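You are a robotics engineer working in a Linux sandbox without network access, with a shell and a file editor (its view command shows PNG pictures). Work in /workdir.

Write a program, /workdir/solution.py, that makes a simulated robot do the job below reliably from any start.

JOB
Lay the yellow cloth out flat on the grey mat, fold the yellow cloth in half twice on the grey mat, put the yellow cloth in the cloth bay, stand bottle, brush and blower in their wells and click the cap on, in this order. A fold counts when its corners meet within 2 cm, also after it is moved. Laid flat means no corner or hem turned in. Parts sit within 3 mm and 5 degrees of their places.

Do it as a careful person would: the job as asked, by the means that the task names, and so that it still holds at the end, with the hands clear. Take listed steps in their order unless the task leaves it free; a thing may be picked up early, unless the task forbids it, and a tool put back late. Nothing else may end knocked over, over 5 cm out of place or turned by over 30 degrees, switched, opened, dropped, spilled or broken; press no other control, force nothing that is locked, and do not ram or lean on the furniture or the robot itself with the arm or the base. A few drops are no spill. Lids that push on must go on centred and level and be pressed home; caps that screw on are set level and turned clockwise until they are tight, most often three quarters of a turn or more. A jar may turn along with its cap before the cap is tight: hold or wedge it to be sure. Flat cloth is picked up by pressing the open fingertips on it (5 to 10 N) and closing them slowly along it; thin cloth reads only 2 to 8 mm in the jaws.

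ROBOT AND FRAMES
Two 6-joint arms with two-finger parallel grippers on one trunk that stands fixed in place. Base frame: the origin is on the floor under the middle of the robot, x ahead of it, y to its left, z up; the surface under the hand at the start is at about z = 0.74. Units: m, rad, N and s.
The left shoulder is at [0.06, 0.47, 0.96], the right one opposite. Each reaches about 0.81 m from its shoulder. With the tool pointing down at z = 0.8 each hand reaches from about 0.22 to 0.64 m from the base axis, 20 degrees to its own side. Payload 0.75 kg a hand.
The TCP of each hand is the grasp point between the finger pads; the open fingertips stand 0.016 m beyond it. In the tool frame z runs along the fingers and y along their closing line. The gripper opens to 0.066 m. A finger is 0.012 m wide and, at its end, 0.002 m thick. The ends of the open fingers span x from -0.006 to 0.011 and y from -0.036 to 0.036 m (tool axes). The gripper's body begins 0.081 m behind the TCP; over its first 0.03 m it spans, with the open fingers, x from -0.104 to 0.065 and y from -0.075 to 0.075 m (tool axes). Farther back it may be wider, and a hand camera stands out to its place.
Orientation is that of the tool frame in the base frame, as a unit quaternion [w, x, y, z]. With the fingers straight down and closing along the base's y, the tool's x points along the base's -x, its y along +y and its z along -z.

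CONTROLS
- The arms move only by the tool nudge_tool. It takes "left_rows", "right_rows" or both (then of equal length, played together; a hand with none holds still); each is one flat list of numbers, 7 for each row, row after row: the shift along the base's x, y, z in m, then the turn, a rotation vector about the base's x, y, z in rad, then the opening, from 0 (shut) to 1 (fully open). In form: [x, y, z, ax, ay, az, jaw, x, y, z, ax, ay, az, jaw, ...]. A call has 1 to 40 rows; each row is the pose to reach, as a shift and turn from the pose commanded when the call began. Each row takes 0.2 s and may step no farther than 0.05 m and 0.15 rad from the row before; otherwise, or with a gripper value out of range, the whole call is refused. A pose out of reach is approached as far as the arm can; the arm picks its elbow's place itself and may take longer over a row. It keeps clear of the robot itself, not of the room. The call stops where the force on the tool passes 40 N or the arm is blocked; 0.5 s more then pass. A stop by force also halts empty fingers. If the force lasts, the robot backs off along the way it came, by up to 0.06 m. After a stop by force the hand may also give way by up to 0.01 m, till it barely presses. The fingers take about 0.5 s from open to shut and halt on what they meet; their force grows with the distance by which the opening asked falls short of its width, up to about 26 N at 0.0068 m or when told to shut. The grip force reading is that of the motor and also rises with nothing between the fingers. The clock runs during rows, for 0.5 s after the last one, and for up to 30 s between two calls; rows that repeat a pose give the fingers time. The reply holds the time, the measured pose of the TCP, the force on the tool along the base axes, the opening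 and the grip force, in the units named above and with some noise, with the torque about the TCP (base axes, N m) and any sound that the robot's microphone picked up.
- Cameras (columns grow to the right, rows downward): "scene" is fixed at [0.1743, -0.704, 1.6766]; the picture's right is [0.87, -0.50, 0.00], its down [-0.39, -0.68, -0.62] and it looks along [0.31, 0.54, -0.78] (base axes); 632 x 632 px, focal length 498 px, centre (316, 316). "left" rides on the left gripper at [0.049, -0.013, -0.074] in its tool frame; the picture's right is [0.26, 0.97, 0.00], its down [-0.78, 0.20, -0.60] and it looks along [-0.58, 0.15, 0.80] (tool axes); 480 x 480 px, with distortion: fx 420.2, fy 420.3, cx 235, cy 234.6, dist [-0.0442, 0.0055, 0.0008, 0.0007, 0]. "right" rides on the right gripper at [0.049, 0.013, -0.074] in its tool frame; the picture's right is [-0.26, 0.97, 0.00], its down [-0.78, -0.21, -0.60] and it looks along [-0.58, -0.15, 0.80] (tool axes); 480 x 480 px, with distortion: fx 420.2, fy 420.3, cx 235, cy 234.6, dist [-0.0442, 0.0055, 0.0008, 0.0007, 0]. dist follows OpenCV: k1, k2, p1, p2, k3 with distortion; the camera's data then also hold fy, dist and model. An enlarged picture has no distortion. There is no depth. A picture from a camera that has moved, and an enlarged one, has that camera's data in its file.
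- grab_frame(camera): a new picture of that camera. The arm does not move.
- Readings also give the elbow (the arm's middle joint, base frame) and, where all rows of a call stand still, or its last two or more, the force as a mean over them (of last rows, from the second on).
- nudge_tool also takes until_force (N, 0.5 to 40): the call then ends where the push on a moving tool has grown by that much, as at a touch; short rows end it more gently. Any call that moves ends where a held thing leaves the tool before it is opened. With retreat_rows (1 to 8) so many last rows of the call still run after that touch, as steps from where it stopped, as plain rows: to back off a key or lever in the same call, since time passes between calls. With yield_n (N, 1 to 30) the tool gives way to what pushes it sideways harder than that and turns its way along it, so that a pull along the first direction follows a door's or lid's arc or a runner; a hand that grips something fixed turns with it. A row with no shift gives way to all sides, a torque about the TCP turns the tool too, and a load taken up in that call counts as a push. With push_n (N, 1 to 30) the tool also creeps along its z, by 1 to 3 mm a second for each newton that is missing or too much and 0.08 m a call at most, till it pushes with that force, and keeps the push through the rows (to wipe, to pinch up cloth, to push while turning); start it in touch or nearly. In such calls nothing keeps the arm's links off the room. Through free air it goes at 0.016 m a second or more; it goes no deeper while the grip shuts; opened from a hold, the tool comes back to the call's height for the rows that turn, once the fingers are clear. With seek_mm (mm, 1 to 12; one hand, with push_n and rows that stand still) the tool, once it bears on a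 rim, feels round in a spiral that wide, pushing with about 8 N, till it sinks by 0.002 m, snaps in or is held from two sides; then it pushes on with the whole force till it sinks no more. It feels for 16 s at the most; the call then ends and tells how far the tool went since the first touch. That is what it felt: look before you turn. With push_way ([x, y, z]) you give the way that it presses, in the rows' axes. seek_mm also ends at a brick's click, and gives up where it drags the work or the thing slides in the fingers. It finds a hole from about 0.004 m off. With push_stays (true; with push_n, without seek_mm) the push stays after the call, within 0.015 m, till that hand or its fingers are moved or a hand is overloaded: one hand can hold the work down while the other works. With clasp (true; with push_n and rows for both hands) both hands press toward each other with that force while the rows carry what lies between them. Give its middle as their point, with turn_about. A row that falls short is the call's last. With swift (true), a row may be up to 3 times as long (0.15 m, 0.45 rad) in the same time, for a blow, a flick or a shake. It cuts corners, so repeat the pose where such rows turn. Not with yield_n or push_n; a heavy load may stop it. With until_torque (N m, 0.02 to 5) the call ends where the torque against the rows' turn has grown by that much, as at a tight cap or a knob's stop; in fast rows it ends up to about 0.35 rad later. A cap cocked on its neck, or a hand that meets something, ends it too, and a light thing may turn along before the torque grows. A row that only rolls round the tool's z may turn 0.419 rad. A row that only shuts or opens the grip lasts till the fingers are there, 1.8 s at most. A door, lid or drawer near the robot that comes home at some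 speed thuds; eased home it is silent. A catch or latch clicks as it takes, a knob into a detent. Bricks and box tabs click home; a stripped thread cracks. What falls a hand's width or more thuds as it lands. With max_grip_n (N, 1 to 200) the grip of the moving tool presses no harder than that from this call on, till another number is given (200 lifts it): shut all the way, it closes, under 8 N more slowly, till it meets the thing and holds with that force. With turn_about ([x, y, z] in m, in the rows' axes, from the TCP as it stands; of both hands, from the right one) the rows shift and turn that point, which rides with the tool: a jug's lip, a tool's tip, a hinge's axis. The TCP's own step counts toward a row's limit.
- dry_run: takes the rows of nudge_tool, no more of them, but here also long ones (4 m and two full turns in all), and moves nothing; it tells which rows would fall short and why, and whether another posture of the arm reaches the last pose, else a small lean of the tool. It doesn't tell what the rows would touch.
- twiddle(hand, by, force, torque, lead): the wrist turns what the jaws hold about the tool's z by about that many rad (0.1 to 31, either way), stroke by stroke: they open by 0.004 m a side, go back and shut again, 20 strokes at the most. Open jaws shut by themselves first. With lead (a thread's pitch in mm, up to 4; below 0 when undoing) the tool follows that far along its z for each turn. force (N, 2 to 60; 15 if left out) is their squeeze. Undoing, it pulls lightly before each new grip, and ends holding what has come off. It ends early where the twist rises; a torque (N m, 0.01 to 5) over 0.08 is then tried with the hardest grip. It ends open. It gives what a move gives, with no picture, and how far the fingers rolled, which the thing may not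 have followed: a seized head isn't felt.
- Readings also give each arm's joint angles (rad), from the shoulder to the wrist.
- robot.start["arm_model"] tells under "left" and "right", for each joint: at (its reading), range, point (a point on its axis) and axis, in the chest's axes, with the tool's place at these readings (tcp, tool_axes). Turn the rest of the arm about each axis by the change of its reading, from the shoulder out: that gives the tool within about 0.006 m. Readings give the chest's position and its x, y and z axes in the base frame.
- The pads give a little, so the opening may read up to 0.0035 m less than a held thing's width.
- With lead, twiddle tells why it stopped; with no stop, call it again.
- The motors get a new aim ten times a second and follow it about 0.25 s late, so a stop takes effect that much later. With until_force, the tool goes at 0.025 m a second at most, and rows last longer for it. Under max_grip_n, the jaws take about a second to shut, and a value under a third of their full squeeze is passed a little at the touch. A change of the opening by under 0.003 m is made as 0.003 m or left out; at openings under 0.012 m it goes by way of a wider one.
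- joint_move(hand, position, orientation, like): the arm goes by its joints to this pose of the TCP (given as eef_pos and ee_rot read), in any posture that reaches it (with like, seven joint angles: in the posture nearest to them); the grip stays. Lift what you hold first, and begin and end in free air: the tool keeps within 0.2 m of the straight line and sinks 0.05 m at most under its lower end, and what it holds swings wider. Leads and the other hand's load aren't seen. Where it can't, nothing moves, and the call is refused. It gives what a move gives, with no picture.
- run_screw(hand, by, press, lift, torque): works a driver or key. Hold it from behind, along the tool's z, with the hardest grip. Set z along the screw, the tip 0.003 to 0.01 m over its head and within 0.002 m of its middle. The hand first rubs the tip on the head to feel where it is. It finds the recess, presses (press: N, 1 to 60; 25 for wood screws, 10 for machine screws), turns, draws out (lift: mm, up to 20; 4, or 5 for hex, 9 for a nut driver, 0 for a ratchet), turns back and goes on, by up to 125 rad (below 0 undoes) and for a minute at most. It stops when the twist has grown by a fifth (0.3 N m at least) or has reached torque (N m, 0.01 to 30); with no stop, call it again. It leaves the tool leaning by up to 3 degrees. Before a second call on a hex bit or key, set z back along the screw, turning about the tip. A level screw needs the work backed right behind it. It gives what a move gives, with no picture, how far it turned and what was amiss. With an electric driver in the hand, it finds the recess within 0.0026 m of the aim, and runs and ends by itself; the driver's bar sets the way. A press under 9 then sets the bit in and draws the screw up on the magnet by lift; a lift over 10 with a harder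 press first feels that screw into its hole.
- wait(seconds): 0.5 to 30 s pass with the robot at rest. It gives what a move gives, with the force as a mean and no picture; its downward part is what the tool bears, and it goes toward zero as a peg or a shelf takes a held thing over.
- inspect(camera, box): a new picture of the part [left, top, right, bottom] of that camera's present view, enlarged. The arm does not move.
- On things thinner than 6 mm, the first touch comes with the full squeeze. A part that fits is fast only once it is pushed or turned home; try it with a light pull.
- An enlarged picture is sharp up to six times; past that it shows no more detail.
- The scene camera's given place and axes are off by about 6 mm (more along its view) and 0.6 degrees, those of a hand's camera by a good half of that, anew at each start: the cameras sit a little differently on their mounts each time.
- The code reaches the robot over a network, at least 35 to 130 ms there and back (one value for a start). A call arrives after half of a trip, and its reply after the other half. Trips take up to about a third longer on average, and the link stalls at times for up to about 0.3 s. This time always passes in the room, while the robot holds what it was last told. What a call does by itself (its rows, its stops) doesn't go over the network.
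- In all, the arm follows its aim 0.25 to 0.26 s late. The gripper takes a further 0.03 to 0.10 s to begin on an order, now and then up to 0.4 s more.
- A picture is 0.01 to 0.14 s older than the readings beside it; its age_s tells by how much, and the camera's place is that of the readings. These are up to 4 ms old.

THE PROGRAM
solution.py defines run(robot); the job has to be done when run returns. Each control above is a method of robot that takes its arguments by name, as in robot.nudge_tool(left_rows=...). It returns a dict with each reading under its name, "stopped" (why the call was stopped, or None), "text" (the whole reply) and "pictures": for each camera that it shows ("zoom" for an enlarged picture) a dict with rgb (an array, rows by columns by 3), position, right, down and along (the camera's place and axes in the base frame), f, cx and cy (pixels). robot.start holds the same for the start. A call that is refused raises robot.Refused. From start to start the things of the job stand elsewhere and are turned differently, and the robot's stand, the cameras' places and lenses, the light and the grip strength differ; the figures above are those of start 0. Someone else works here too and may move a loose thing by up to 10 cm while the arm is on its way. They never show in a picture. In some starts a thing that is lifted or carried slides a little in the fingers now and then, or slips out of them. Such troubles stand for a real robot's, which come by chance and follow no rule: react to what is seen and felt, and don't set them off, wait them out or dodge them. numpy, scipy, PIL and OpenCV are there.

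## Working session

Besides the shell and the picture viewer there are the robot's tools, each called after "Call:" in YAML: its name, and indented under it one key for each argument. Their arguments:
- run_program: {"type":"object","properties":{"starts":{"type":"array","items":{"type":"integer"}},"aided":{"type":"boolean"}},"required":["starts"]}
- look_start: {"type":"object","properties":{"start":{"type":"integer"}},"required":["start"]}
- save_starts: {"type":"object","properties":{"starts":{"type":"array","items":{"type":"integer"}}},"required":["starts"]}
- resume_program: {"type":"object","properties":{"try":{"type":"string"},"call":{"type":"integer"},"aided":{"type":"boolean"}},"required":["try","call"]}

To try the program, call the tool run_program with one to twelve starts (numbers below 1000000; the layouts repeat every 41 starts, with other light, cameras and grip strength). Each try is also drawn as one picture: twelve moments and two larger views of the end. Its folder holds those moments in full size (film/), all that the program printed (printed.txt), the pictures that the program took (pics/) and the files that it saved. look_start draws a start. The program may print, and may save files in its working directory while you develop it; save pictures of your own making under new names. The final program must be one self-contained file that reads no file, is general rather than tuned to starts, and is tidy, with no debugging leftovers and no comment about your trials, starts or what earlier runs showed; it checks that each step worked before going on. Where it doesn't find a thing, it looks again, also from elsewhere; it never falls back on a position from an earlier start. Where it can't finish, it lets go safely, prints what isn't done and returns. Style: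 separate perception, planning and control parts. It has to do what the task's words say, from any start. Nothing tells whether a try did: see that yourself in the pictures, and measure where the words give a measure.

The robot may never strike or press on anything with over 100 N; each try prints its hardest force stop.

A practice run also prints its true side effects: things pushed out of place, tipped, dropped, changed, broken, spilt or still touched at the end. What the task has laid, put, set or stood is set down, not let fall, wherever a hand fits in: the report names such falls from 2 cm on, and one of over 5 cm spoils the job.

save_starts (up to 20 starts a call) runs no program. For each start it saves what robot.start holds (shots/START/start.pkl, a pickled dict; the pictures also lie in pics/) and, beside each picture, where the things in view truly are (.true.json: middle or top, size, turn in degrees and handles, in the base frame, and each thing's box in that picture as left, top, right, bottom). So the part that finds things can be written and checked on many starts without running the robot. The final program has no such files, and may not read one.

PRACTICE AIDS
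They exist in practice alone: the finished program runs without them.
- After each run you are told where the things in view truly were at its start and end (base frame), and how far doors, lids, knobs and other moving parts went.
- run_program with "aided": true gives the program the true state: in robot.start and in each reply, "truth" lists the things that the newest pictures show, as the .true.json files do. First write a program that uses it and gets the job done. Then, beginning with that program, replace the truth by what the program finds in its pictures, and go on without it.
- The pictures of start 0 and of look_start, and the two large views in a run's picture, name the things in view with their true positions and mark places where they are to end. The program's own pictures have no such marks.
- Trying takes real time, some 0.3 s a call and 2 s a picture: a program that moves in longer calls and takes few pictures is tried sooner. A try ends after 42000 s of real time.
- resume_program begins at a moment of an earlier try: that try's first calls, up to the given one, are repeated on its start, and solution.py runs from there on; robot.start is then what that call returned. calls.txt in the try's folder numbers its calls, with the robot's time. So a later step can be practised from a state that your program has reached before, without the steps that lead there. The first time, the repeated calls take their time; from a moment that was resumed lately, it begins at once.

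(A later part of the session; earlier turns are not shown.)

```bash
cd /workdir; cat src/m_control.py; cat src/p_survey.py
```

```text
# ======================================================================================================
# Control: moving the arms and taking pictures
# ======================================================================================================
class Rig:
    """The robot. It follows paths of joint readings, with each joint's aim led by its sag and friction."""
    ROW_TIME, ROW_SHIFT, ROW_TURN, CALL_ROWS = 0.2, 0.048, 0.145, 40

    def __init__(self, robot):
        self.robot = robot
        self.calibration = self.room = None
        self.slack = {hand: np.zeros(6) for hand in HANDS}  # where each aim lies within its joint's friction, -1 to 1
        self.press = {hand: np.zeros(6) for hand in HANDS}  # how far each aim lies beyond that, against a touch
        self.load = {hand: None for hand in HANDS}
        self.read(robot.start)
        self.jaw = {hand: float(np.clip(self.opening[hand] / JAW_SPAN, 0, 1)) for hand in HANDS}

    def read(self, reply):
        self.reply = reply
        self.joints = {hand: np.array(reply[hand + "_joint angles"])[[0, 1, 3, 4, 5, 6]]
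                       * [SIDE[hand], 1, 1, SIDE[hand], 1, SIDE[hand]] for hand in HANDS}
        self.opening = {hand: reply[hand + "_opening"] for hand in HANDS}
        self.force = {hand: np.array(reply.get(hand + "_mean force", reply[hand + "_wrist_force"])) for hand in HANDS}

    def arm(self, hand):
        return self.calibration.arm[hand] if self.calibration else ArmModel(hand, np.zeros(18))

    def tool(self, hand):
        return self.arm(hand).tool(self.joints[hand])

    def tip(self, hand):
        return self.tool(hand)(TIP)

    def view(self, camera, picture):
        view = View(camera, picture, self.joints, self.opening)
        if self.calibration:
            view.pose = self.calibration.camera_pose(view)
        return view

    def look(self, camera, box=None):
        if box is None:
            reply = self.robot.grab_frame(camera=camera)
        else:
            reply = self.robot.inspect(camera=camera, box=[int(round(edge)) for edge in box])
        return self.view(camera, next(iter(reply["pictures"].values())))

    def wait(self, seconds):
        self.read(self.robot.wait(seconds=seconds))

    def aim(self, hand, q):
        sag, friction = servo_lead(hand, q)
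        return q + sag + 0.9 * friction * self.slack[hand]

    def timed(self, paths, speed):
        """The paths at one point a row, eased in and out."""
        costs = []
        for hand, path in paths.items():
            poses = [forward(hand, q) for q in path]
            gaps = np.array([a.gap(b) for a, b in zip(poses, poses[1:])])
            costs += [gaps[:, 0] / speed, gaps[:, 1] / min(0.65, 8 * speed), np.abs(np.diff(path, axis=0)).max(1) / 0.9]
        clock = np.r_[0, np.cumsum(np.max(costs, 0) / self.ROW_TIME + 1e-6)]
        ramp = 2.5 if speed > 0.06 else 1.0
        for count in range(1, 2000):
            pace = np.minimum(1, np.minimum(np.arange(count) + 1, count - np.arange(count)) / ramp)
            if pace.sum() >= clock[-1]:
                break
        places = np.interp(np.cumsum(pace) / pace.sum() * clock[-1], clock, np.arange(len(clock)))
        return {hand: resample(path, places) for hand, path in paths.items()}

    def play(self, tracks, jaws=None, **options):
        """Send the hands through joint readings, one a row. `jaws`: an opening for each row, by hand."""
        count = len(next(iter(tracks.values())))
        aims = {}
        for hand, track in tracks.items():
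            last = self.joints[hand]
            aims[hand] = [np.r_[self.aim(hand, last) + self.press[hand], self.jaw[hand]]]
            for q, jaw in zip(track, (jaws or {}).get(hand, [self.jaw[hand]] * count)):
                self.slack[hand] = np.clip(self.slack[hand] + (q - last) / 0.0012, -1, 1)
                aims[hand].append(np.r_[self.aim(hand, q), jaw])
                last = q
            self.press[hand] = np.zeros(6)
        places = [0.0]
        for k in range(count):
            gaps = np.array([forward(hand, rows[k]).gap(forward(hand, rows[k + 1])) for hand, rows in aims.items()])
            pieces = int((gaps / [self.ROW_SHIFT, self.ROW_TURN]).max()) + 1
            places += list(k + np.arange(1, pieces + 1) / pieces)
        aims = {hand: resample(rows, places) for hand, rows in aims.items()}
        for first in range(0, len(places) - 1, self.CALL_ROWS):
            rows = {}
            for hand, part in aims.items():
                origin = forward(hand, part[first])
                rows[hand] = [(pose.p - origin.p, rot_log(pose.r @ origin.r.T), row[6])
                              for row in part[first + 1:first + 1 + self.CALL_ROWS] for pose in [forward(hand, row)]]
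            if self.send(rows, **options):
                break
        return self.reply["stopped"]

    def send(self, rows, **options):
        """One call with rows of (shift, turn, opening) by hand. Gives why it was stopped, or None."""
        flat = {hand + "_rows": [float(v) for shift, turn, jaw in part for v in (*shift, *turn, np.clip(jaw, 0, 1))]
                for hand, part in rows.items()}
        self.read(self.robot.nudge_tool(**flat, **options))
        for hand, part in rows.items():
            self.jaw[hand] = float(part[-1][2])
        return self.reply["stopped"]

    def follow(self, paths, speed=0.2, hold=0, jaws=None, **options):
        """Follow paths together; `jaws` are openings taken up on the way."""
        tracks = {hand: np.vstack([track] + [track[-1]] * hold) for hand, track in self.timed(stretch_paths(paths), speed).items()}
        rows = {hand: [jaw] * len(tracks[hand]) for hand, jaw in (jaws or {}).items()}
        return self.play(tracks, rows, **options)

    def glide(self, poses, speed=0.15, **options):
        """Move along straight lines. `poses`: for each hand a list of the same length."""
        last, counts = {hand: self.tool(hand) for hand in poses}, []
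        for stage in zip(*poses.values()):
            counts.append(max(steps_between(last[hand], pose) for hand, pose in zip(poses, stage)))
            last = dict(zip(poses, stage))
        paths = {hand: straight_path(self.arm(hand), self.joints[hand], way, counts) for hand, way in poses.items()}
        if any(path is None for path in paths.values()):
            raise Failed("a pose is out of reach")
        return self.follow(paths, speed, **options)

    def shift(self, shifts, speed, jaws=None):
        """Shift each hand by the first of its shifts that it can reach; failing that, as far as the arm gets."""
        poses = {hand: next(([pose] for by in options for pose in [self.tool(hand).shifted(by)]
                             if straight_path(self.arm(hand), self.joints[hand], [pose]) is not None), None)
                 for hand, options in shifts.items()}
        try:
            if None not in poses.values():
                return self.glide(poses, speed, jaws=jaws)
        except Failed:
            pass
        return self.send({hand: [(t * options[0], LEVEL, (jaws or self.jaw)[hand]) for t in np.linspace(0.2, 1, 5)]
                          for hand, options in shifts.items()})

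    def withdraw(self, hands, by=0.055):
        """Draw the hands back along their fingers, and towards their shoulders if reach demands it."""
        self.shift({hand: [by * (share * unit(at_height(SHOULDER[hand] - tool.p, 0)) - tool.r[:, 2]) for share in np.arange(0, 1.6, 0.2)]
                    for hand in hands for tool in [self.tool(hand)]}, 0.08)

    def route(self, goals):
        """Stages of paths to the goals: both hands at once if they pass each other, else one after the other."""
        choices = [tee(free_paths(self.room, hand, self.joints[hand], goal, self.opening[hand], self.load[hand]), 1)[0]
                   for hand, goal in goals.items()]
        least = min(0.02, self.room.arms_apart(self.joints) - 0.003, self.room.arms_apart({**self.joints, **goals}) - 0.003)
        for count in (1, None):
            for paths in product(*(islice(copy(choice), count) for choice in choices)):
                paths = dict(zip(goals, paths))
                for groups in ([list(goals)], [[hand] for hand in goals], [[hand] for hand in reversed(goals)]):
                    joints, stages, gap = dict(self.joints), [], np.inf
                    for group in groups:
                        stages.append(stretch_paths({hand: paths[hand] for hand in group}))
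                        for step in zip(*stages[-1].values()):
                            joints.update(zip(group, step))
                            gap = min(gap, self.room.arms_apart(joints))
                    if gap >= least:
                        return stages
        return None

    def travel(self, goals, speed=0.22, jaws=None, **options):
        """Go to joint readings by a free way, if need be by way of the resting poses."""
        if not goals:
            return
        stages = self.route(goals)
        for hand in goals:
            detour = None if stages else self.route({hand: resting_joints(self.room, hand)})
            if detour:
                self.follow(detour[0], speed)
                stages = self.route(goals)
        if not stages:
            raise Failed("the arms have no free way")
        for stage in stages:
            if self.follow(stage, speed, jaws={hand: jaw for hand, jaw in (jaws or {}).items() if hand in stage}, **options):
                raise Failed("an arm was stopped on its way: " + self.reply["stopped"])

    def settle(self, poses, within=0.001, tries=4):
        """Correct the hands' poses in free air until they are there."""
        for _ in range(tries):
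            goals = {hand: self.arm(hand).joints(pose, self.joints[hand]) for hand, pose in poses.items()
                     if np.dot(self.tool(hand).gap(pose), [1, 0.06]) > within}
            goals = {hand: np.array([q, q]) for hand, q in goals.items() if q is not None}
            if not goals:
                break
            self.play(goals)

    def grip(self, jaws, rows=1, **options):
        """Bring the jaws to these openings, evenly over so many rows, with the arms still."""
        return self.send({hand: [(np.zeros(3), np.zeros(3), value) for value in np.linspace(self.jaw[hand], jaw, rows + 1)[1:]]
                          for hand, jaw in jaws.items()}, **options)

    def sight(self, targets, distance, **how):
        """Pictures of a target from each named hand."""
        goals = {}
        for hand, target in targets.items():
            others = {**self.joints, **goals} if goals or len(targets) == 1 else None
            goal = plan_view(self.room, hand, target, distance, others, load=self.load[hand], **how)
            if goal is not None:
                goals[hand] = goal
        return self.look_from(goals)

    def look_from(self, goals):
        """Take the hands to these joint readings, and a picture from each, which also improves the calibration."""
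        self.travel(goals, hold=1, jaws={hand: 1.0 for hand in goals if self.load[hand] is None})
        views = [self.look(hand) for hand in goals]
        for view in views:
            self.calibration.add(view)
        return views

    def rest(self, *hands):
        self.travel({hand: resting_joints(self.room, hand) for hand in hands})
# ======================================================================================================
# Control: the first look round
# ======================================================================================================
# Looks as (x, y of the target, distance, swing, tilt, roll): the right hand's in the case's frame, the left's in the mat's.
SURVEY = [{"right": (-0.09, -0.10, 0.42, 0.0, -0.5, 0.0), "left": (0.0, 0.12, 0.42, 0.0, -0.3, 0.0)},
          {"right": (-0.10, 0.13, 0.38, 0.5, -0.2, 0.3), "left": (0.0, 0.1, 0.33, 0.5, 0.2, -0.5)},
          {"right": (0.05, 0.0, 0.3, -0.7, 0.0, -0.3), "left": (-0.05, 0.1, 0.3, -0.5, 0.1, 0.6)},
          {"right": (0.0, 0.3, 0.3, 0.3, 0.2, -0.6), "left": (0.0, 0.2, 0.4, -0.2, -0.2, -0.3)}]


def survey(rig):
    """Find the mat, the case and the leaflet, and calibrate both arms. Gives the pictures taken."""
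    views = [rig.view(camera, picture) for camera, picture in rig.robot.start["pictures"].items()]
    arms = {hand: rig.arm(hand) for hand in HANDS}
    places = find_fixtures(views, arms)
    for facing in (0.0, 0.6, -0.6):
        if places is None:
            rig.follow({hand: joint_path(rig.joints[hand], arms[hand].joints(Pose([0.36, -0.3 * SIDE[hand], 1.1], tool_turn(facing))))
                        for hand in HANDS}, hold=1)
            views += [rig.look(camera) for camera in ("scene",) + HANDS]
            places = find_fixtures(views, arms)
    if places is None:
        raise Failed("the mat and the case are not to be seen")
    calibration = rig.calibration = Calibration(*places)
    room = rig.room = Room(calibration)
    for view in sorted(views, key=lambda view: view.camera != "scene"):
        if view.camera in HANDS:
            calibration.add_fingers(view)
        calibration.add(view)
    frames = {"right": "case", "left": "mat"}
    for looks in SURVEY:
        goals = {}
        for hand, (x, y, distance, *how) in looks.items():
            target = calibration.fixtures[frames[hand]]([x, y, TABLE])
            goal = plan_view(room, hand, target, distance, {**rig.joints, **goals} if goals else None, *how)
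            goals.update({} if goal is None else {hand: goal})
        views += rig.look_from(goals)
    leaflet = find_leaflet(views, calibration)
    if leaflet is not None:
        room.leaflet, room.leaflet_half = leaflet, LEAFLET_HALF + 0.02
    for x, roll in ((0.33, 0.0), (0.5, 2.7)):  # the postures of the second fold
        holds = {hand: Hold([x, -0.07 - 0.13 * SIDE[hand], 0.93], -SIDE[hand] * roll, 0.75 * SIDE[hand] * LEFTWARD) for hand in HANDS}
        goals = {hand: room.admits(hand, hold.pose, JAW_SPAN, 0.03) for hand, hold in holds.items()}
        views += rig.look_from({hand: goal for hand, goal in goals.items() if goal is not None})
    for view in views:
        view.pose = calibration.camera_pose(view)
    calibration.grey = mat_grey(views, calibration)
    return views
```

```bash
cd /workdir; cat src/e_parts.py
```

```text
# ======================================================================================================
# Perception: the parts
# ======================================================================================================
# Colours as their mean and spread, relative to the mat's grey.
PART_COLOURS = {"white": ((-0.03, -0.01, 0.62), (0.07, 0.05, 0.3)), "teal": ((-0.7, 0.17, 0.15), (0.18, 0.07, 0.6)),
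                "red": ((0.95, -0.12, -0.6), (0.22, 0.09, 0.5)), "steel": ((-0.05, -0.05, 0.2), (0.17, 0.09, 0.6)),
                "bristle": ((0.08, -0.05, -0.4), (0.06, 0.05, 0.4)), "black": ((0.01, 0.0, -0.9), (0.05, 0.05, 0.45)),
                "orange": ((0.62, -0.82, -0.05), (0.12, 0.22, 0.4))}
BACKDROPS = {"table": ((-0.17, 0.13, 0.3), (0.05, 0.045, 0.3)), "board": ((-0.31, -0.13, -0.1), (0.06, 0.05, 0.4)),
             "mat": ((0.0, 0.0, 0.0), (0.03, 0.03, 0.2)), "case": ((-0.12, 0.22, -0.35), (0.06, 0.06, 0.45)),
             "cloth": ((0.17, -0.95, 0.55), (0.1, 0.3, 0.4)), "floor": ((0.42, -0.14, 0.0), (0.14, 0.1, 0.4))}
KEY_COLOURS = {"bottle": ("teal", 0.048), "brush": ("red", 0.024), "blower": ("orange", 0.077), "cap": ("teal", 0.014)}  # with heights
# How freely a part's pose may change in a fit: shifts along its own axes, and turns about them.
STANDING_PLAY = np.array([0.02, 0.02, 0.0007, 0.008, 0.008, 1e-4])
LYING_PLAY = np.array([0.001, 0.02, 0.02, 0.4, 0.015, 1e-4])
HELD_PLAY = np.array([0.005, 0.0015, 0.005, 0.012, 0.12, 1e-4])
SEATED_PLAY = np.array([0.0007, 0.0007, 0.008, 0.025, 0.025, 1e-4])


def support_height(case, point, radius):
    """The height of what bears a thing of this radius at this point."""
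    local = at_height(case.inv()(point), 0.0)[None]
    levels = ((BLOCK_BOX, CASE_TOP, 0.0), (CASE_BOX, BAY_FLOOR, 0.0), (BOARD_BOX, BOARD_TOP, 0.6 * radius))
    return next((top for box, top, overhang in levels if box_distance(local, box, top)[0] < overhang), TABLE)


class Part:
    """A part with its pose: the origin is the middle of its foot, and z runs to its top."""

    def __init__(self, name, pose):
        self.name, self.pose, self.axis = name, pose, pose.r[:, 2]
        self.heights, self.radii, self.colours = (np.array(column) for column in zip(*PROFILES[name]))
        self.length, self.radius = self.heights[-1], self.radii.max()
        self.middle = pose([0, 0, self.length / 2])
        self.upright, self.lying = self.axis[2] > 0.9, abs(self.axis[2]) < 0.5

    @staticmethod
    def resting(name, case, point, yaw=None):
        """Standing with its foot at a point, or lying with its middle there and its top to the bearing `yaw`."""
        part = Part(name, Pose(point, np.eye(3)))
        floor = support_height(case, point, part.radius)
        if yaw is None:
            return Part(name, Pose(at_height(point, floor), np.eye(3)))
        turn = rot_z(yaw) @ rot_y(np.pi / 2)
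        return Part(name, Pose(at_height(point, floor + part.radii[1]) - part.length / 2 * turn[:, 2], turn))

    def reversed(self):
        return Part(self.name, self.pose @ Pose([0, 0, self.length], np.diag([1.0, -1, -1])))

    def distance(self, points):
        local = self.pose.inv()(points)
        beyond = np.column_stack([norm(local[:, :2]) - self.radius, np.abs(local[:, 2] - self.length / 2) - self.length / 2])
        return norm(np.maximum(beyond, 0)) + np.minimum(beyond.max(1), 0)

    def hull(self):
        """Points on its surface, in its own frame."""
        heights = np.linspace(0.002, self.length, 2 + int(self.length / 0.02))
        return np.vstack([circle(0, 0, np.interp(height, self.heights, self.radii), height, 8) for height in heights])

    def rings(self, count=24):
        return np.array([circle(0, 0, radius, height, count) for height, radius in zip(self.heights, self.radii)])

    def draw(self, view, corner, shape, scale=1.0):
        """An image of the index of the band that is seen, else -1, from the pixel `corner` on; and the order of drawing."""
        pixels = ((view.project(self.pose(self.rings())) - corner) * scale).astype(np.float32)
        order = np.argsort(-np.abs((self.heights[1:] + self.heights[:-1]) / 2 - self.pose.inv()(view.pose.p)[2]))
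        image = np.zeros(shape, np.uint8)
        for band in order:
            fill(image, cv2.convexHull(pixels[band:band + 2].reshape(-1, 2))[:, 0], int(band) + 1)
        return image.astype(int) - 1, order

    def edges(self, view):
        """Its visible edges: points and directions in its own frame, and the colours on their two sides."""
        eye, rings, lines = self.pose.inv()(view.pose.p), self.rings(40), []
        for k, ring in enumerate(rings):
            lines.append((ring, np.roll(ring, -1, 0) - np.roll(ring, 1, 0), k - 1, k))
        for k, (rise, widening) in enumerate(zip(np.diff(self.heights), np.diff(self.radii))):
            cosine = (self.radii[k] + widening / rise * (eye[2] - self.heights[k])) / norm(eye[:2])
            for side in (1, -1) if rise > 0.004 and abs(cosine) < 1 else ():
                out = heading(bearing(eye) + side * np.arccos(cosine))
                ends = self.radii[k:k + 2, None] * out + self.heights[k:k + 2, None] * UP
                limb = np.linspace(*ends, int(rise / 0.0015) + 2)[1:-1]
                lines.append((limb, np.tile(ends[1] - ends[0], (len(limb), 1)), k, k))
        points, tangents = (np.vstack([line[column] for line in lines]) for column in (0, 1))
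        owners = np.vstack([np.tile(line[2:], (len(line[0]), 1)) for line in lines])
        pixels, normals = view.edge_normals(self.pose(points), tangents @ self.pose.r.T)
        inside = view.shows(self.pose(points), 4)
        bands, order = self.draw(view, np.zeros(2), view.size[::-1])
        sides = np.column_stack([bands[tuple(np.round(pixels[inside] + s * 1.6 * normals[inside]).astype(int).T[::-1])] for s in (-1, 1)])
        front = sides[np.arange(len(sides)), np.append(np.argsort(order), -1)[sides].argmax(1)]
        colours = self.colours[sides]
        seen = (owners[inside] == front[:, None]).any(1) & (colours[:, 0] != colours[:, 1])
        return points[inside][seen], tangents[inside][seen], colours[seen]


def mat_grey(views, calibration):
    """By camera: the colour that the mat has in its pictures."""
    ground = calibration.mat(ground_grid([-0.15, -0.15], (11, 11), 0.03, TABLE))
    samples = {}
    for view in views:
        colours, clear = top_view(view, ground, calibration.arm)
        samples.setdefault(view.camera, []).extend(colours[clear & (np.abs(colours[..., :2]).max(-1) < 0.2)])
    return {camera: np.median(found, 0) if len(found) > 10 else np.array([0, 0, 4.7]) for camera, found in samples.items()}


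class Sight:
    """A picture as the chance of each part's colour at each pixel. `clear`: where nothing known is in front."""

    def __init__(self, view, calibration, others=()):
        self.view = view
        self.colours = view.colours() - calibration.grey[view.camera].astype(np.float32)
        fits = {name: np.exp(-0.5 * (((self.colours - np.float32(mean)) / np.float32(spread)) ** 2).sum(-1))
                for name, (mean, spread) in {**PART_COLOURS, **BACKDROPS}.items()}
        backdrop = sum(fits[name] for name in BACKDROPS) + 0.02
        self.chance = {name: fits[name] / (fits[name] + backdrop) for name in PART_COLOURS}
        self.bare = (fits["table"] + fits["board"]) / backdrop
        self.clear = ~robot_mask(view, calibration.arm)
        for part in others:
            self.hide(part)

    def hide(self, part):
        if self.view.shows(part.middle, -150):
            covered = part.draw(self.view, np.zeros(2), self.clear.shape)[0] >= 0
            self.clear &= cv2.dilate(covered.astype(np.uint8), np.ones((5, 5), np.uint8)) == 0

    def blobs(self, colour):
        """The middles of the largest patches of a colour."""
        mask = cv2.morphologyEx(((self.chance[colour] > 0.6) & self.clear).astype(np.uint8), cv2.MORPH_CLOSE, np.ones((5, 5), np.uint8))
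        _, _, stats, middles = cv2.connectedComponentsWithStats(mask)
        return [middles[k] for k in 1 + np.argsort(-stats[1:, cv2.CC_STAT_AREA])[:4] if stats[k, cv2.CC_STAT_AREA] > 12]

    def match(self, part):
        """How well the picture shows the part there, up to 1, and how much its word counts."""
        view = self.view
        if not view.shows(part.middle, -20):
            return 0.0, 0.0
        step = 0.0015 * view.focal[0] / norm(part.middle - view.pose.p)  # pixels between samples
        outline = view.project(part.pose(part.hull()))
        corner = outline.min(0) - 5 * step
        shape = np.minimum((outline.max(0) - corner) / step + 6, 150).astype(int)[::-1]
        bands = part.draw(view, corner, shape, 1 / step)[0]
        pixels = corner + step * np.stack(np.indices(shape)[::-1], -1)
        clear = sample(self.clear.astype(np.uint8), pixels, 0) > 0
        around = (cv2.dilate((bands >= 0).astype(np.uint8), np.ones((7, 7), np.uint8)) > 0) & (bands < 0) & clear
        scores, weights = [], []
        for colour in set(part.colours[:-1]):
            own = np.isin(bands, np.flatnonzero(part.colours == colour)) & clear
            if own.any():
                chance = sample(self.chance[colour], pixels, 0)
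                spill = chance[around].sum() / max(own.sum(), around.sum() / 2) if colour == KEY_COLOURS[part.name][0] else 0
                scores.append(chance[own].mean() - min(spill, 1))
                weights.append(np.sqrt(own.sum()))
        if not scores:
            return 0.0, 0.0
        return np.average(scores, weights=weights), clear[bands >= 0].mean() * min(step / 2, 1.5)


def match(sights, part):
    scores, weights = np.transpose([sight.match(part) for sight in sights])
    return scores @ weights / (weights.sum() + 0.15)


def climb(sights, part, moves):
    """Try moves (shift, turn about the middle) in the part's own frame, in ever smaller steps, while it matches better."""
    best, middle = match(sights, part), Pose([0, 0, part.length / 2], np.eye(3))
    for size in (1.0, 0.5, 0.25):
        for _ in range(4):
            before = best
            for move in np.vstack([moves, -np.array(moves)]) * size:
                moved = Part(part.name, part.pose @ middle @ Pose(move[:3], rot_exp(move[3:])) @ middle.inv())
                best, part = max((best, part), (match(sights, moved), moved), key=lambda option: option[0])
            if best == before:
                break
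    return best, part


def fit_edges(sights, part, play):
    """Fit the part's edges to those in the pictures, within the given play."""
    start, errors = part.pose, np.zeros(6)

    def placed(by):
        return start @ Pose(by[:3], rot_exp(by[3:]))
    for reach in (0.003, 0.0015, 0.0008):
        part, found = Part(part.name, placed(errors)), []
        for sight in sights:
            view = sight.view
            points, tangents, colours = part.edges(view)
            if len(points) < 8:
                continue
            pixels, normals = view.edge_normals(part.pose(points), tangents @ part.pose.r.T)
            size = view.focal[0] / norm(part.middle - view.pose.p)
            offsets = np.arange(-max(reach * size, 1.5) - 3, max(reach * size, 1.5) + 3.1, 0.5)
            lines = pixels[:, None] + offsets[:, None] * normals[:, None]
            level = sum(sample(sight.chance[colour], lines, 0) * ((colours[:, 1:] == colour) * 1.0 - (colours[:, :1] == colour))
                        for colour in set(part.colours[:-1]))
            rise = ndimage.correlate1d(level, np.r_[[-1] * 6, 0, [1] * 6] / 6)[:, 6:-6]
            best = rise.argmax(1)
            pixels = view.sharpen(pixels + offsets[6:-6][best][:, None] * normals, normals)
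            good = (rise.max(1) > 0.3) & (sample(sight.clear.astype(np.uint8), lines, 0).min(1) > 0)
            found.append((view, points[good], view.sharpen(pixels, normals)[good], normals[good], size))
        if sum(len(entry[1]) for entry in found) < 15:
            return None
        for _ in range(4):
            residuals, slopes = numeric_jacobian(lambda by: np.concatenate([
                ((view.project(placed(errors + by)(points)) - pixels) * normals).sum(1) / (0.6 + size * reach / 5)
                for view, points, pixels, normals, size in found]), 6)
            trust = 0.2 / (1 + residuals ** 2)
            errors -= np.linalg.solve(slopes.T @ (trust[:, None] * slopes) + np.diag(play ** -2.0),
                                      slopes.T @ (trust * residuals) + errors / play ** 2)
    return Part(part.name, placed(errors))


def locate_part(name, sights, room, expected=None):
    """The part as it stands or lies somewhere on the table; None if the pictures do not show it."""
    case, (colour, height) = room.calibration.case, KEY_COLOURS[name]
    lying = Part.resting(name, case, case.p, 0.0)
    options = [] if expected is None else [expected]
    for sight in sights:
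        for pixel in sight.blobs(colour):
            guesses = [Part.resting(name, case, sight.view.on_plane(pixel, BOARD_TOP + height))]
            point = sight.view.on_plane(pixel, TABLE + lying.radius)
            guesses += [Part.resting(name, case, point + (lying.length / 2 - height) * heading(yaw), yaw)
                        for yaw in np.arange(0, np.pi if name == "cap" else 2 * np.pi, np.pi / 8)]
            guesses = [part for part in guesses if room.on_table(part.middle)]
            options += [part for part in guesses[:1] if part.upright] + sorted(guesses[1:], key=lambda part: -sight.match(part)[0])[:1]
    options = sorted(((match(sights, part), part) for part in options), key=lambda option: -option[0])
    finalists = [part for lies in (False, True) for part in islice((part for score, part in options if score > 0.1 and part.lying == lies), 1)]
    shift, turn = 0.006 * np.eye(6)[:3], 0.2 * np.eye(6)[3]
    results = [climb(sights, part, [shift[1], shift[2], turn] if part.lying else shift[:2]) for part in finalists]
    score, part = max(results, key=lambda option: option[0], default=(0, None))
    if score < 0.42:
        return None
    if part.lying or part.upright:
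        rests = Part.resting(name, case, *((part.middle, bearing(part.axis)) if part.lying else (part.pose.p,)))
        part = max(part, rests, key=lambda option: match(sights, option) + 0.02 * (option is rests))
    return fit_edges(sights, part, LYING_PLAY if part.lying else STANDING_PLAY) or part


def end_darkness(sights, cap):
    """For the cap's foot and its top: how much darker than its side that end looks, or NaN if it is not seen."""
    sums, weights = np.zeros(2), np.zeros(2)
    for sight, end in product(sights, (0, 1)):
        view, height = sight.view, end * cap.length
        eye = cap.pose.inv()(view.pose.p) - height * UP
        side = [cap.radius * heading(bearing(eye) + angle) + z * UP for angle in (-0.7, 0, 0.7) for z in (0.008, 0.014, 0.02)]
        pixels = view.project(cap.pose(np.vstack([circle(0, 0, 0.004, height, 8), side])))
        facing = unit(eye)[2] * (1 if end else -1)
        if facing > 0.25 and view.shows(cap.middle, 20) and sample(sight.clear.astype(np.uint8), pixels, 0).all():
            light, weight = sample(sight.colours, pixels)[:, 2], (facing / norm(eye)) ** 2
            sums[end] += weight * (np.median(light[8:]) - np.median(light[:8]))
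            weights[end] += weight
    return sums / np.where(weights > 0.4, weights, np.nan)
```

```bash
cd /workdir; cat src/c_calib.py
```

```text
# ======================================================================================================
# Perception: pictures and calibration
# ======================================================================================================
# Colours as (log R/G, log B/G, log G); only differences between them are used, so light and cast drop out.
COLOURS = {"table": (-0.24, 0.19, 0.0), "mat": (-0.055, 0.025, -0.33), "board": (-0.43, -0.17, -0.2),
           "board side": (-0.05, -0.2, -0.6), "case": (-0.2, 0.35, -0.75), "block": (-0.045, 0.045, 0.0),
           "block side": (-0.045, 0.045, -0.45), "well": (-0.07, 0.08, -0.95)}
COLOUR_SPREAD = np.array([0.09, 0.09, 0.42])


def sample(image, pixels, outside=9.0):
    pixels = np.asarray(pixels, np.float32)
    flat = pixels.reshape(-1, 2)
    width = 4096
    padded = np.zeros((-(-max(len(flat), 1) // width) * width, 2), np.float32)
    padded[:len(flat)] = flat
    values = cv2.remap(image, padded.reshape(-1, width, 2), None, cv2.INTER_LINEAR,
                       borderMode=cv2.BORDER_CONSTANT, borderValue=(outside,) * 4)
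    return values.reshape((-1,) + image.shape[2:])[:len(flat)].reshape(pixels.shape[:-1] + image.shape[2:])


def fill(image, polygon, value):
    cv2.fillPoly(image, [np.round(np.clip(polygon, -3000, 3000) * 16).astype(np.int32)], value, shift=4)


class View:
    """A picture with its camera. `pose` is the camera's true pose as far as it is known."""

    def __init__(self, camera, picture, joints, opening):
        self.camera, self.rgb, self.joints, self.opening = camera, picture["rgb"], joints, opening
        axes = np.column_stack([picture["right"], picture["down"], picture["along"]])
        self.read = Pose(picture["position"], Rotation.from_matrix(axes).as_matrix())
        self.pose = self.read
        self.focal = np.array([picture["f"], picture.get("fy", picture["f"])], float)
        self.centre = np.array([picture["cx"], picture["cy"]], float)
        self.dist = np.array(picture.get("dist", np.zeros(5)), float)
        self.size = np.array(self.rgb.shape[1::-1])

    def colours(self, blur=0.7):
        logs = np.log(cv2.GaussianBlur(self.rgb.astype(np.float32), (0, 0), blur) + 4)
        return np.dstack([logs[..., 0] - logs[..., 1], logs[..., 2] - logs[..., 1], logs[..., 1]])

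    def project(self, points, pose=None):
        pose = pose or self.pose
        local = (np.asarray(points) - pose.p) @ pose.r
        xy = np.clip(local[..., :2] / np.maximum(local[..., 2:], 1e-3), -2, 2)
        x, y, k = xy[..., 0], xy[..., 1], self.dist
        r2 = x * x + y * y
        gain = 1 + r2 * (k[0] + r2 * (k[1] + r2 * k[4]))
        return self.centre + self.focal * np.stack([x * gain + 2 * k[2] * x * y + k[3] * (r2 + 2 * x * x),
                                                    y * gain + k[2] * (r2 + 2 * y * y) + 2 * k[3] * x * y], -1)

    def rays(self, pixels):
        pixels = np.asarray(pixels, float)
        matrix = np.array([[self.focal[0], 0, self.centre[0]], [0, self.focal[1], self.centre[1]], [0, 0, 1]])
        xy = cv2.undistortPoints(pixels.reshape(-1, 1, 2), matrix, self.dist).reshape(pixels.shape)
        return unit(at_height(xy, 1.0) @ self.pose.r.T)

    def on_plane(self, pixels, z):
        rays = self.rays(pixels)
        return self.pose.p + rays * ((z - self.pose.p[2]) / np.minimum(rays[..., 2], -1e-3))[..., None]

    def shows(self, points, margin=0):
        pixels = self.project(points)
        ahead = (np.asarray(points) - self.pose.p) @ self.pose.r[:, 2] > 0.03
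        return ahead & np.all((pixels >= margin) & (pixels <= self.size - 1 - margin), -1)

    def edge_normals(self, points, tangents, pose=None):
        pixels = self.project(points, pose)
        along = unit(self.project(points + 1e-3 * unit(tangents), pose) - pixels)
        return pixels, np.column_stack([-along[:, 1], along[:, 0]])

    def sharpen(self, pixels, normals):
        """Move edge pixels along their normals to the middle of the colour step."""
        steps = np.arange(-2.5, 2.6, 0.25)
        image = cv2.GaussianBlur(self.rgb.astype(np.float32), (0, 0), 0.6)
        lines = sample(image, pixels[:, None] + steps[:, None] * normals[:, None])
        change = lines[:, -3:].mean(1) - lines[:, :3].mean(1)
        slope = np.maximum(((lines[:, 2:] - lines[:, :-2]) * change[:, None]).sum(-1), 0) ** 2 + 1e-6
        return pixels + normals * np.clip(slope @ steps[1:-1] / slope.sum(1), -1, 1)[:, None]


def rectangle(box, z):
    x0, x1, y0, y1 = box
    return np.array([[x0, y0, z], [x1, y0, z], [x1, y1, z], [x0, y1, z]])


def circle(x, y, radius, z, n=24):
    angles = np.linspace(0, 2 * np.pi, n, endpoint=False)
    return np.column_stack([x + radius * np.cos(angles), y + radius * np.sin(angles), np.full(n, z)])


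def outline_points(polygon, step):
    """Points along a closed polygon, and its direction at each."""
    points, tangents = [], []
    for a, b in zip(polygon, np.roll(polygon, -1, 0)):
        n = max(1, int(norm(b - a) / step))
        points.append(a + (np.arange(n)[:, None] + 0.5) / n * (b - a))
        tangents.append(np.tile(b - a, (n, 1)))
    return np.vstack(points), np.vstack(tangents)


def fixture_faces(name, eye):
    """The faces of the mat or of the case on its board that are seen from `eye`, back to front."""
    if name == "mat":
        return [(rectangle((-MAT_HALF, MAT_HALF) * 2, TABLE + 0.0005), "mat")]
    faces = []
    for box, foot, top, colour, side in ((BOARD_BOX, TABLE, BOARD_TOP, "board", "board side"),
                                         (CASE_BOX, BOARD_TOP, CASE_TOP, "case", "case")):
        rim = rectangle(box, top)
        for a, b in zip(rim, np.roll(rim, -1, 0)):
            if np.cross(b - a, UP) @ (eye - a) > 0:
                faces.append((np.array([a, b, at_height(b, foot), at_height(a, foot)]), side))
        faces.append((rim, colour))
    block = rectangle(BLOCK_BOX, CASE_TOP)
    if eye[0] < BLOCK_BOX[0]:
        faces.append((np.vstack([block[[0, 3]], at_height(block[[3, 0]], BAY_FLOOR)]), "block side"))
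    faces.append((block, "block"))
    return faces + [(circle(*well, CASE_TOP), "well") for well in WELLS.values()]


def fixture_edges(view, pose, fixtures, gap):
    """The fixtures' edges as a camera at `pose` should see them: points, directions, colour steps, weights, owners."""
    border = 120
    faces = [(frame(polygon), colour, owner) for owner, (name, frame) in enumerate(fixtures.items())
             for polygon, colour in fixture_faces(name, frame.inv()(pose.p))]
    labels = np.zeros(view.size[::-1] + 2 * border, np.uint8)
    for index, (polygon, _, _) in enumerate(faces):
        bent = np.vstack([np.linspace(a, b, 6) for a, b in zip(polygon, np.roll(polygon, -1, 0))])
        fill(labels, view.project(bent, pose) + border, index + 1)
    colours = np.array([COLOURS["table"]] + [COLOURS[colour] for _, colour, _ in faces])
    found = []
    for index, (polygon, colour, owner) in enumerate(faces):
        if colour in ("case", "block side"):
            continue
        points, tangents = outline_points(polygon, 0.006 if colour in ("block", "well") else 0.01)
        pixels, normals = view.edge_normals(points, tangents, pose)
        keep = ((points - pose.p) @ pose.r[:, 2] > 0.05) & np.all((pixels > -110) & (pixels < view.size + 110), 1)
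        sides = [labels[tuple(np.round(pixels[keep] + border + s * gap * normals[keep]).astype(int).T[::-1])]
                 for s in (1, -1)]
        step = colours[sides[0]] - colours[sides[1]]
        seen = (np.maximum(*sides) == index + 1) & np.any(step != 0, 1)
        weight = 0.3 if colour.startswith("board") else 1.0
        found.append((points[keep][seen], tangents[keep][seen], step[seen], np.full(seen.sum(), weight),
                      np.full(seen.sum(), owner)))
    return [np.concatenate(column) for column in zip(*found)]


def step_match(seen, expected):
    return np.exp(-0.5 * (((seen - expected) / COLOUR_SPREAD) ** 2).sum(-1))


def find_steps(colours, pixels, normals, expected, reach):
    """Search along the normals for the expected colour steps. Gives the pixels, and which were found."""
    offsets = np.arange(-reach - 3, reach + 3.1, 0.5)
    lines = sample(colours, pixels[:, None] + offsets[:, None] * normals[:, None])
    expected = expected[:, None]
    weights = expected / COLOUR_SPREAD ** 2
    slope = ((lines[:, 6:-2] - lines[:, 2:-6]) * weights).sum(-1) / (weights * expected).sum(-1)
    fitting = np.where(step_match(lines[:, 8:] - lines[:, :-8], expected) > 0.1, slope, 0)
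    rows, best = np.arange(len(pixels)), fitting[:, 2:-2].argmax(1) + 2
    before, peak, after = slope[rows, best - 2], slope[rows, best], slope[rows, best + 2]
    found = (fitting[rows, best] > 0.3) & (peak >= before) & (peak >= after)
    shift = offsets[4:-4][best] + np.clip((before - after) / (2 * (before - 2 * peak + after) - 1e-9), -1, 1)
    return pixels + shift[:, None] * normals, found


def aim_roughly(view, pose, fixtures, reach, rolls):
    """Turn the camera's pose so that the fixtures' edges fall near those in the picture."""
    colours = view.colours(1.5)
    points, tangents, expected = (column[::2] for column in fixture_edges(view, pose, fixtures, 4)[:3])
    grid = np.arange(-reach, reach + 1, 4)
    shifts = np.stack(np.meshgrid(grid, grid), -1).reshape(-1, 1, 2)
    best_score, best = 0.0, pose
    for roll in rolls:
        rolled = Pose(pose.p, pose.r @ rot_z(roll))
        pixels, normals = view.edge_normals(points, tangents, rolled)
        seen = sample(colours, pixels + shifts + 4 * normals) - sample(colours, pixels + shifts - 4 * normals)
        scores = np.maximum(0, step_match(seen, expected) - 1.5 * step_match(0, expected)).sum(1)
        if scores.max() > best_score:
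            du, dv = shifts[scores.argmax(), 0] / view.focal
            best_score, best = scores.max(), Pose(pose.p, rolled.r @ rot_exp([dv, -du, 0]))
    return best


def nudged(pose, by):
    return Pose(pose.p + by[:3], pose.r @ rot_exp(by[3:6]))


def numeric_jacobian(function, size, step=1e-5):
    value = function(np.zeros(size))
    return value, np.column_stack([(function(step * e) - value) / step for e in np.eye(size)])


class Calibration:
    """Both arms' errors, the scene camera's error and the places of mat and case, fitted to all pictures."""
    SLOTS = {"left": slice(0, 18), "right": slice(18, 36), "scene": slice(36, 42)}
    FIXTURES = slice(42, 48)
    PRIOR = np.concatenate([ArmModel.PRIOR, ArmModel.PRIOR, [0.007] * 3, [0.008] * 3, [0.03, 0.03, 0.1] * 2])
    UNSTEADINESS = np.array([3e-4] * 3 + [7e-4] * 3)  # of a single picture's pose, beyond the model

    def __init__(self, mat, case):
        """mat and case: rough (x, y, yaw)."""
        self.rough = np.concatenate([mat, case])
        self.sightings, self.finger_sightings = [], []
        self.grey = {}  # by camera: the colour of neutral grey
        self.covariance = np.diag(self.PRIOR ** 2)
        self.adopt(np.zeros(48))

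    def adopt(self, errors):
        self.errors = errors
        self.arm = {hand: ArmModel(hand, errors[self.SLOTS[hand]]) for hand in HANDS}
        self.fixtures = self.frames(errors[self.FIXTURES])
        self.mat, self.case = self.fixtures["mat"], self.fixtures["case"]

    def frames(self, errors):
        places = (self.rough + errors).reshape(2, 3)
        return {name: Pose([x, y, 0], rot_z(yaw)) for name, (x, y, yaw) in zip(("mat", "case"), places)}

    def camera_pose(self, view):
        if view.camera == "scene":
            return nudged(view.read, self.errors[self.SLOTS["scene"]])
        arm = self.arm[view.camera]
        return arm.true_tool(view.joints[view.camera], view.read @ CAMERA_MOUNT[view.camera].inv()) @ arm.mount

    def pose_jacobian(self, view, pose):
        """How the camera's pose and the fixtures' places follow from the errors."""
        jacobian = np.zeros((12, 48))
        jacobian[6:, self.FIXTURES] = np.eye(6)
        own = jacobian[:6, self.SLOTS[view.camera]]
        if view.camera == "scene":
            own[:] = np.eye(6)
            return jacobian
        arm = self.arm[view.camera]
        axes, points, tool = arm_frames(view.camera, view.joints[view.camera] + arm.zeros)
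        axes, points = np.vstack([np.eye(3), axes]), np.vstack([points[[0, 0, 0]], points])
        own[:3, :3], own[:3, 12:15], own[3:, 15:18] = np.eye(3), tool.r, np.eye(3)
        own[:3, 3:12], own[3:, 3:12] = np.cross(axes, pose.p - points).T, (axes @ pose.r).T
        return jacobian

    def edge_residuals(self, view, pose, places, edges):
        """Pixel residuals of found edges, and their Jacobian for the camera's pose and the fixtures' places."""
        local, owners, pixels, normals, weights = edges

        def residuals(by):
            mat, case = self.frames(places + by[6:]).values()
            points = np.where(owners[:, None] == 0, mat(local), case(local))
            return weights * ((view.project(points, nudged(pose, by)) - pixels) * normals).sum(1)
        return numeric_jacobian(residuals, 12)

    def register(self, view):
        """Fit the fixtures to a picture. Gives the fitted pose and places with their information, or None."""
        start = self.camera_pose(view)
        jacobian = self.pose_jacobian(view, start)
        spread = jacobian @ self.covariance @ jacobian.T + np.diag(np.r_[3 * self.UNSTEADINESS, [1e-4] * 6] ** 2)
        relative = np.sqrt(np.diag(spread))
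        pose, places, colours = start, self.errors[self.FIXTURES].copy(), view.colours()
        rough = relative[3:6].max() > 0.007
        if rough:
            rolls = np.radians([-6, -4, -2, 0, 2, 4, 6] if relative[5] > 0.015 else [0])
            pose = aim_roughly(view, pose, self.fixtures, 72 if relative[3:6].max() > 0.015 else 32, rolls)
        stiffness = np.linalg.inv(spread)
        for reach in (14, 10, 6, 3, 2) if rough else (8, 4, 2):
            fixtures = self.frames(places)
            points, tangents, expected, weights, owners = fixture_edges(view, pose, fixtures, 2.5)
            pixels, normals = view.edge_normals(points, tangents, pose)
            pixels, found = find_steps(colours, pixels, normals, expected, reach)
            if found.sum() < 30:
                return None
            if reach <= 3:
                pixels = view.sharpen(pixels, normals)
            local = np.where(owners[:, None] == 0, fixtures["mat"].inv()(points), fixtures["case"].inv()(points))
            edges = [column[found] for column in (local, owners, pixels, normals, weights)]
            scale = max(0.5, reach / 5)
            for _ in range(3):
                residuals, slopes = self.edge_residuals(view, pose, places, edges)
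                trust = 1 / (scale ** 2 + residuals ** 2)
                information = slopes.T @ (trust[:, None] * slopes)
                drift = np.r_[pose.p - start.p, rot_log(start.r.T @ pose.r), places - self.errors[self.FIXTURES]]
                step = -np.linalg.solve(information + stiffness, slopes.T @ (trust * residuals) + stiffness @ drift)
                pose, places = nudged(pose, step), places + step[6:]
        if np.median(np.abs(residuals)) > 0.4 or drift @ stiffness @ drift > 60:
            return None
        slack = np.diag(np.r_[self.UNSTEADINESS, [0] * 6] ** 2)
        return pose, places, np.linalg.solve(np.eye(12) + information @ slack, information)

    def add(self, view):
        """Learn from a picture of the fixtures, and give it its best pose."""
        fit = self.register(view)
        if fit is not None:
            self.sightings.append((view, *fit))
            self.solve()
        view.pose = self.camera_pose(view)
        return fit is not None

    def add_fingers(self, view):
        """Learn where a hand's camera sits from the outline of its open fingers."""
        points, tangents = [], []
        for side in (1, -1):
            for a, b, n in ((0, 1, 24), (1, 2, 8), (3, 4, 20)):
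                points.append(np.linspace(FINGER[a], FINGER[b], n + 4)[2:-2] * [1, side, 1])
                tangents.append(np.tile((FINGER[a] - FINGER[b]) * [1, side, 1] * side, (n, 1)))
        points, tangents = np.vstack(points), np.vstack(tangents)
        grey = cv2.GaussianBlur(view.rgb.astype(np.float32).mean(2), (0, 0), 0.8)
        prior, mount = ArmModel.PRIOR[12:], CAMERA_MOUNT[view.camera]
        errors = self.errors[self.SLOTS[view.camera]][12:].copy()
        for reach in (34, 24, 12, 6, 3):
            pixels, normals = view.edge_normals(points, tangents, nudged(mount, errors))
            offsets = np.arange(-reach - 2, reach + 2.1, 0.5)
            lines = sample(grey, pixels[:, None] + offsets[:, None] * normals[:, None], np.nan)
            rise = np.nan_to_num(lines[:, 4:] - lines[:, :-4])
            best = (rise / (np.nan_to_num(lines[:, :-4], nan=255) + 10) ** 2).argmax(1)
            found = rise[np.arange(len(best)), best] > 8
            pixels = pixels + normals * offsets[2:-2][best][:, None]
            for _ in range(2):
                pixels = view.sharpen(pixels, normals)
            scale = max(0.5, reach / 6)
            for _ in range(4):
                residuals, slopes = numeric_jacobian(
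                    lambda by: ((view.project(points, nudged(mount, errors + by)) - pixels) * normals).sum(1), 6)
                trust = found / (scale ** 2 + residuals ** 2) / 8
                information = slopes.T @ (trust[:, None] * slopes)
                errors -= np.linalg.solve(information + np.diag(prior ** -2.0),
                                          slopes.T @ (trust * residuals) + errors / prior ** 2)
        if (found & (np.abs(residuals) < 0.7)).sum() >= 50:
            self.finger_sightings.append((view.camera, errors, information))
            self.solve()

    def solve(self):
        for _ in range(3):
            normal, gradient = np.diag(self.PRIOR ** -2.0), self.errors / self.PRIOR ** 2
            for view, fitted, places, information in self.sightings:
                pose = self.camera_pose(view)
                jacobian = self.pose_jacobian(view, pose)
                miss = np.r_[pose.p - fitted.p, rot_log(fitted.r.T @ pose.r), self.errors[self.FIXTURES] - places]
                trust = 1.0 if view is self.sightings[-1][0] else 1 / (1 + miss @ information @ miss / 30)
                normal = normal + trust * jacobian.T @ information @ jacobian
                gradient = gradient + trust * jacobian.T @ information @ miss
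            for hand, errors, information in self.finger_sightings:
                slot = slice(self.SLOTS[hand].start + 12, self.SLOTS[hand].stop)
                normal[slot, slot] += information
                gradient[slot] += information @ (self.errors[slot] - errors)
            self.covariance = np.linalg.inv(normal)
            self.adopt(self.errors - self.covariance @ gradient)
        for view, *_ in self.sightings:
            view.pose = self.camera_pose(view)

    def doubt(self, hand, point):
        """The standard error of the hand's place near a point, relative to the case."""
        q = self.arm[hand].joints(Pose(point, tool_turn(bearing(point - SHOULDER[hand]), 0.3)))
        if q is None:
            return np.inf
        axes, points, _ = arm_frames(hand, q)
        axes, points = np.vstack([np.eye(3), axes]), np.vstack([points[[0, 0, 0]], points])
        jacobian = np.zeros((3, 48))
        jacobian[:, self.SLOTS[hand]][:, :12] = np.hstack([np.eye(3), np.cross(axes, point - points).T])
        jacobian[:, 45:48] = -np.column_stack([np.eye(3)[:, :2], np.cross(UP, point - self.case.p)])
        return np.sqrt(np.trace(jacobian @ self.covariance @ jacobian.T))


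def robot_mask(view, arms):
    """Pixels that the robot itself may cover."""
    mask = np.zeros(view.size[::-1], np.uint8)
    for hand in HANDS:
        if hand == view.camera:
            tool = view.pose @ arms[hand].mount.inv()
            inward = np.array([0, (JAW_SPAN - view.opening[hand]) / 2 + 0.001, 0])
            hull = np.vstack([FINGER + [0, 0, 0.002], [[0.035, 0.036, -0.05], [0.035, 0.08, -0.06],
                                                       [-0.03, 0.037, -0.06], [-0.03, 0.08, -0.06]]]) - inward
            for side in (1, -1):
                points = hull * [1, side, 1]
                pairs = np.linspace(points[:, None], points[None], 8).reshape(-1, 3)
                pairs = tool(pairs)[(tool(pairs) - view.pose.p) @ view.pose.r[:, 2] > 0.01]
                fill(mask, cv2.convexHull(view.project(pairs).astype(np.float32))[:, 0], 1)
            mask = cv2.dilate(mask, np.ones((5, 5), np.uint8))
            continue
        for centre, radius in zip(*robot_balls(arms[hand], view.joints[hand])):
            depth = (centre - view.pose.p) @ view.pose.r[:, 2]
            if depth > 0.05:
                pixel = tuple(int(v) for v in np.clip(view.project(centre), -5000, 5000))
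                cv2.circle(mask, pixel, int(1.1 * radius * view.focal[0] / depth) + 2, 1, -1)
    return mask > 0


# Balls (x, y, z, radius) that cover a gripper, in its tool frame.
GRIPPER_BALLS = np.array(
    [[0.004, y, 0.006, 0.011] for y in (-0.034, -0.017, 0, 0.017, 0.034)]
    + [[0.002, y, -0.015, 0.016] for y in (-0.038, 0, 0.038)] + [[0, y, -0.045, 0.024] for y in (-0.044, 0, 0.044)]
    + [[0, y, -0.088, 0.032] for y in (-0.05, 0, 0.05)] + [[0.047, y, -0.09, 0.02] for y in (-0.013, 0.013)]
    + [[-0.045, 0, -0.11, 0.028], [-0.078, -0.012, -0.108, 0.028], [-0.078, 0.012, -0.108, 0.028],
       [0, 0, -0.13, 0.042], [0, 0, -0.165, 0.04]])
FINGER_BALLS = 11  # so many of them, the first, cover the fingers


def robot_balls(arm, q):
    """Centres and radii of balls that cover an arm; the gripper's come first."""
    _, points, tool = arm_frames(arm.hand, q + arm.zeros)
    shoulder, elbow, wrist = points[0], points[2], points[3]
    centres = np.vstack([tool(GRIPPER_BALLS[:, :3]), np.linspace(wrist, elbow, 8), np.linspace(elbow, shoulder, 8),
                         shoulder - np.outer([0.06, 0.12], UP)])
    return arm.base(centres), np.r_[GRIPPER_BALLS[:, 3], [0.045] * 8, [0.05] * 8, 0.08, 0.11]


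def table_colour(colours):
    """The commonest bluish colour among samples from the table's plane."""
    bluish = colours[(colours[:, 1] - colours[:, 0] > 0.15) & (colours[:, 1] > -0.05) & (colours[:, 2] < 8)]
    bluish = bluish[::max(1, len(bluish) // 1500)]
    if len(bluish) < 20:
        return None
    bluish = bluish[bluish[:, 2] > np.percentile(bluish[:, 2], 90) - 0.55]
    near = norm(bluish[:, None, :2] - bluish[None, :, :2]) < 0.05
    return np.median(bluish[near[near.sum(1).argmax()]], 0)


def find_fixtures(views, arms):
    """Rough (x, y, yaw) of the mat and the case from pictures, by matching top views; None if either is not seen."""
    cell, corner, shape = 0.01, np.array([-0.1, -1.1]), (120, 190)
    ground = at_height(corner + cell * np.stack(np.indices(shape), -1), BOARD_TOP)
    names = ("table", "mat", "board", "case")
    votes = np.zeros(shape + (len(names),), np.float32)
    seen = np.zeros(shape, np.float32)
    for view in views:
        pixels = view.project(ground)
        clear = view.shows(ground) & (sample(robot_mask(view, arms).astype(np.float32), pixels) < 0.5)
        clear &= ground[..., 0] > PLATFORM_FRONT
        colours = sample(view.colours(1.2), pixels)
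        table = table_colour(colours[clear])
        if table is None:
            continue
        for k, name in enumerate(names):
            miss = (colours - table - np.subtract(COLOURS[name], COLOURS["table"])) / [0.08, 0.08, 0.35]
            votes[..., k] += clear * np.exp(-0.5 * (miss ** 2).sum(-1))
        seen += clear
    votes /= np.maximum(seen, 1)[..., None]
    local = at_height(cell * (np.stack(np.indices((59, 59)), -1) - 29), 0.0)
    places = []
    for name, yaws in (("mat", np.arange(-45, 45, 3)), ("case", np.arange(-180, 180, 4))):
        best = (0.0, None)
        for yaw in np.radians(yaws):
            x, y = (local @ rot_z(yaw))[..., :2].transpose(2, 0, 1)

            def inside(box, grow=0.0):
                return (x > box[0] - grow) & (x < box[1] + grow) & (y > box[2] - grow) & (y < box[3] + grow)
            pattern = np.zeros(local.shape[:2] + (len(names),), np.float32)
            if name == "mat":
                box = (-MAT_HALF, MAT_HALF) * 2
                pattern[inside(box, 0.03)], pattern[inside(box)] = (1, -1, 0, 0), (-1, 1, -1, -1)
            else:
                pattern[inside(BOARD_BOX, 0.02)], pattern[inside(BOARD_BOX)] = (0.3, 0, -1, 0), (-1, -1, 2, -1)
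                pattern[inside(CASE_BOX)], pattern[inside(BLOCK_BOX)] = (-0.5, -0.5, -2, 2), (-0.5, 1, -1, -1)
            scores = cv2.matchTemplate(votes, pattern, cv2.TM_CCORR) / np.maximum(pattern, 0).sum()
            if scores.max() > best[0]:
                index = np.array(np.unravel_index(scores.argmax(), scores.shape))
                best = (scores.max(), np.r_[corner + cell * (index + 29), yaw])
        if best[0] < 0.1:
            return None
        places.append(best[1])
    return places
```

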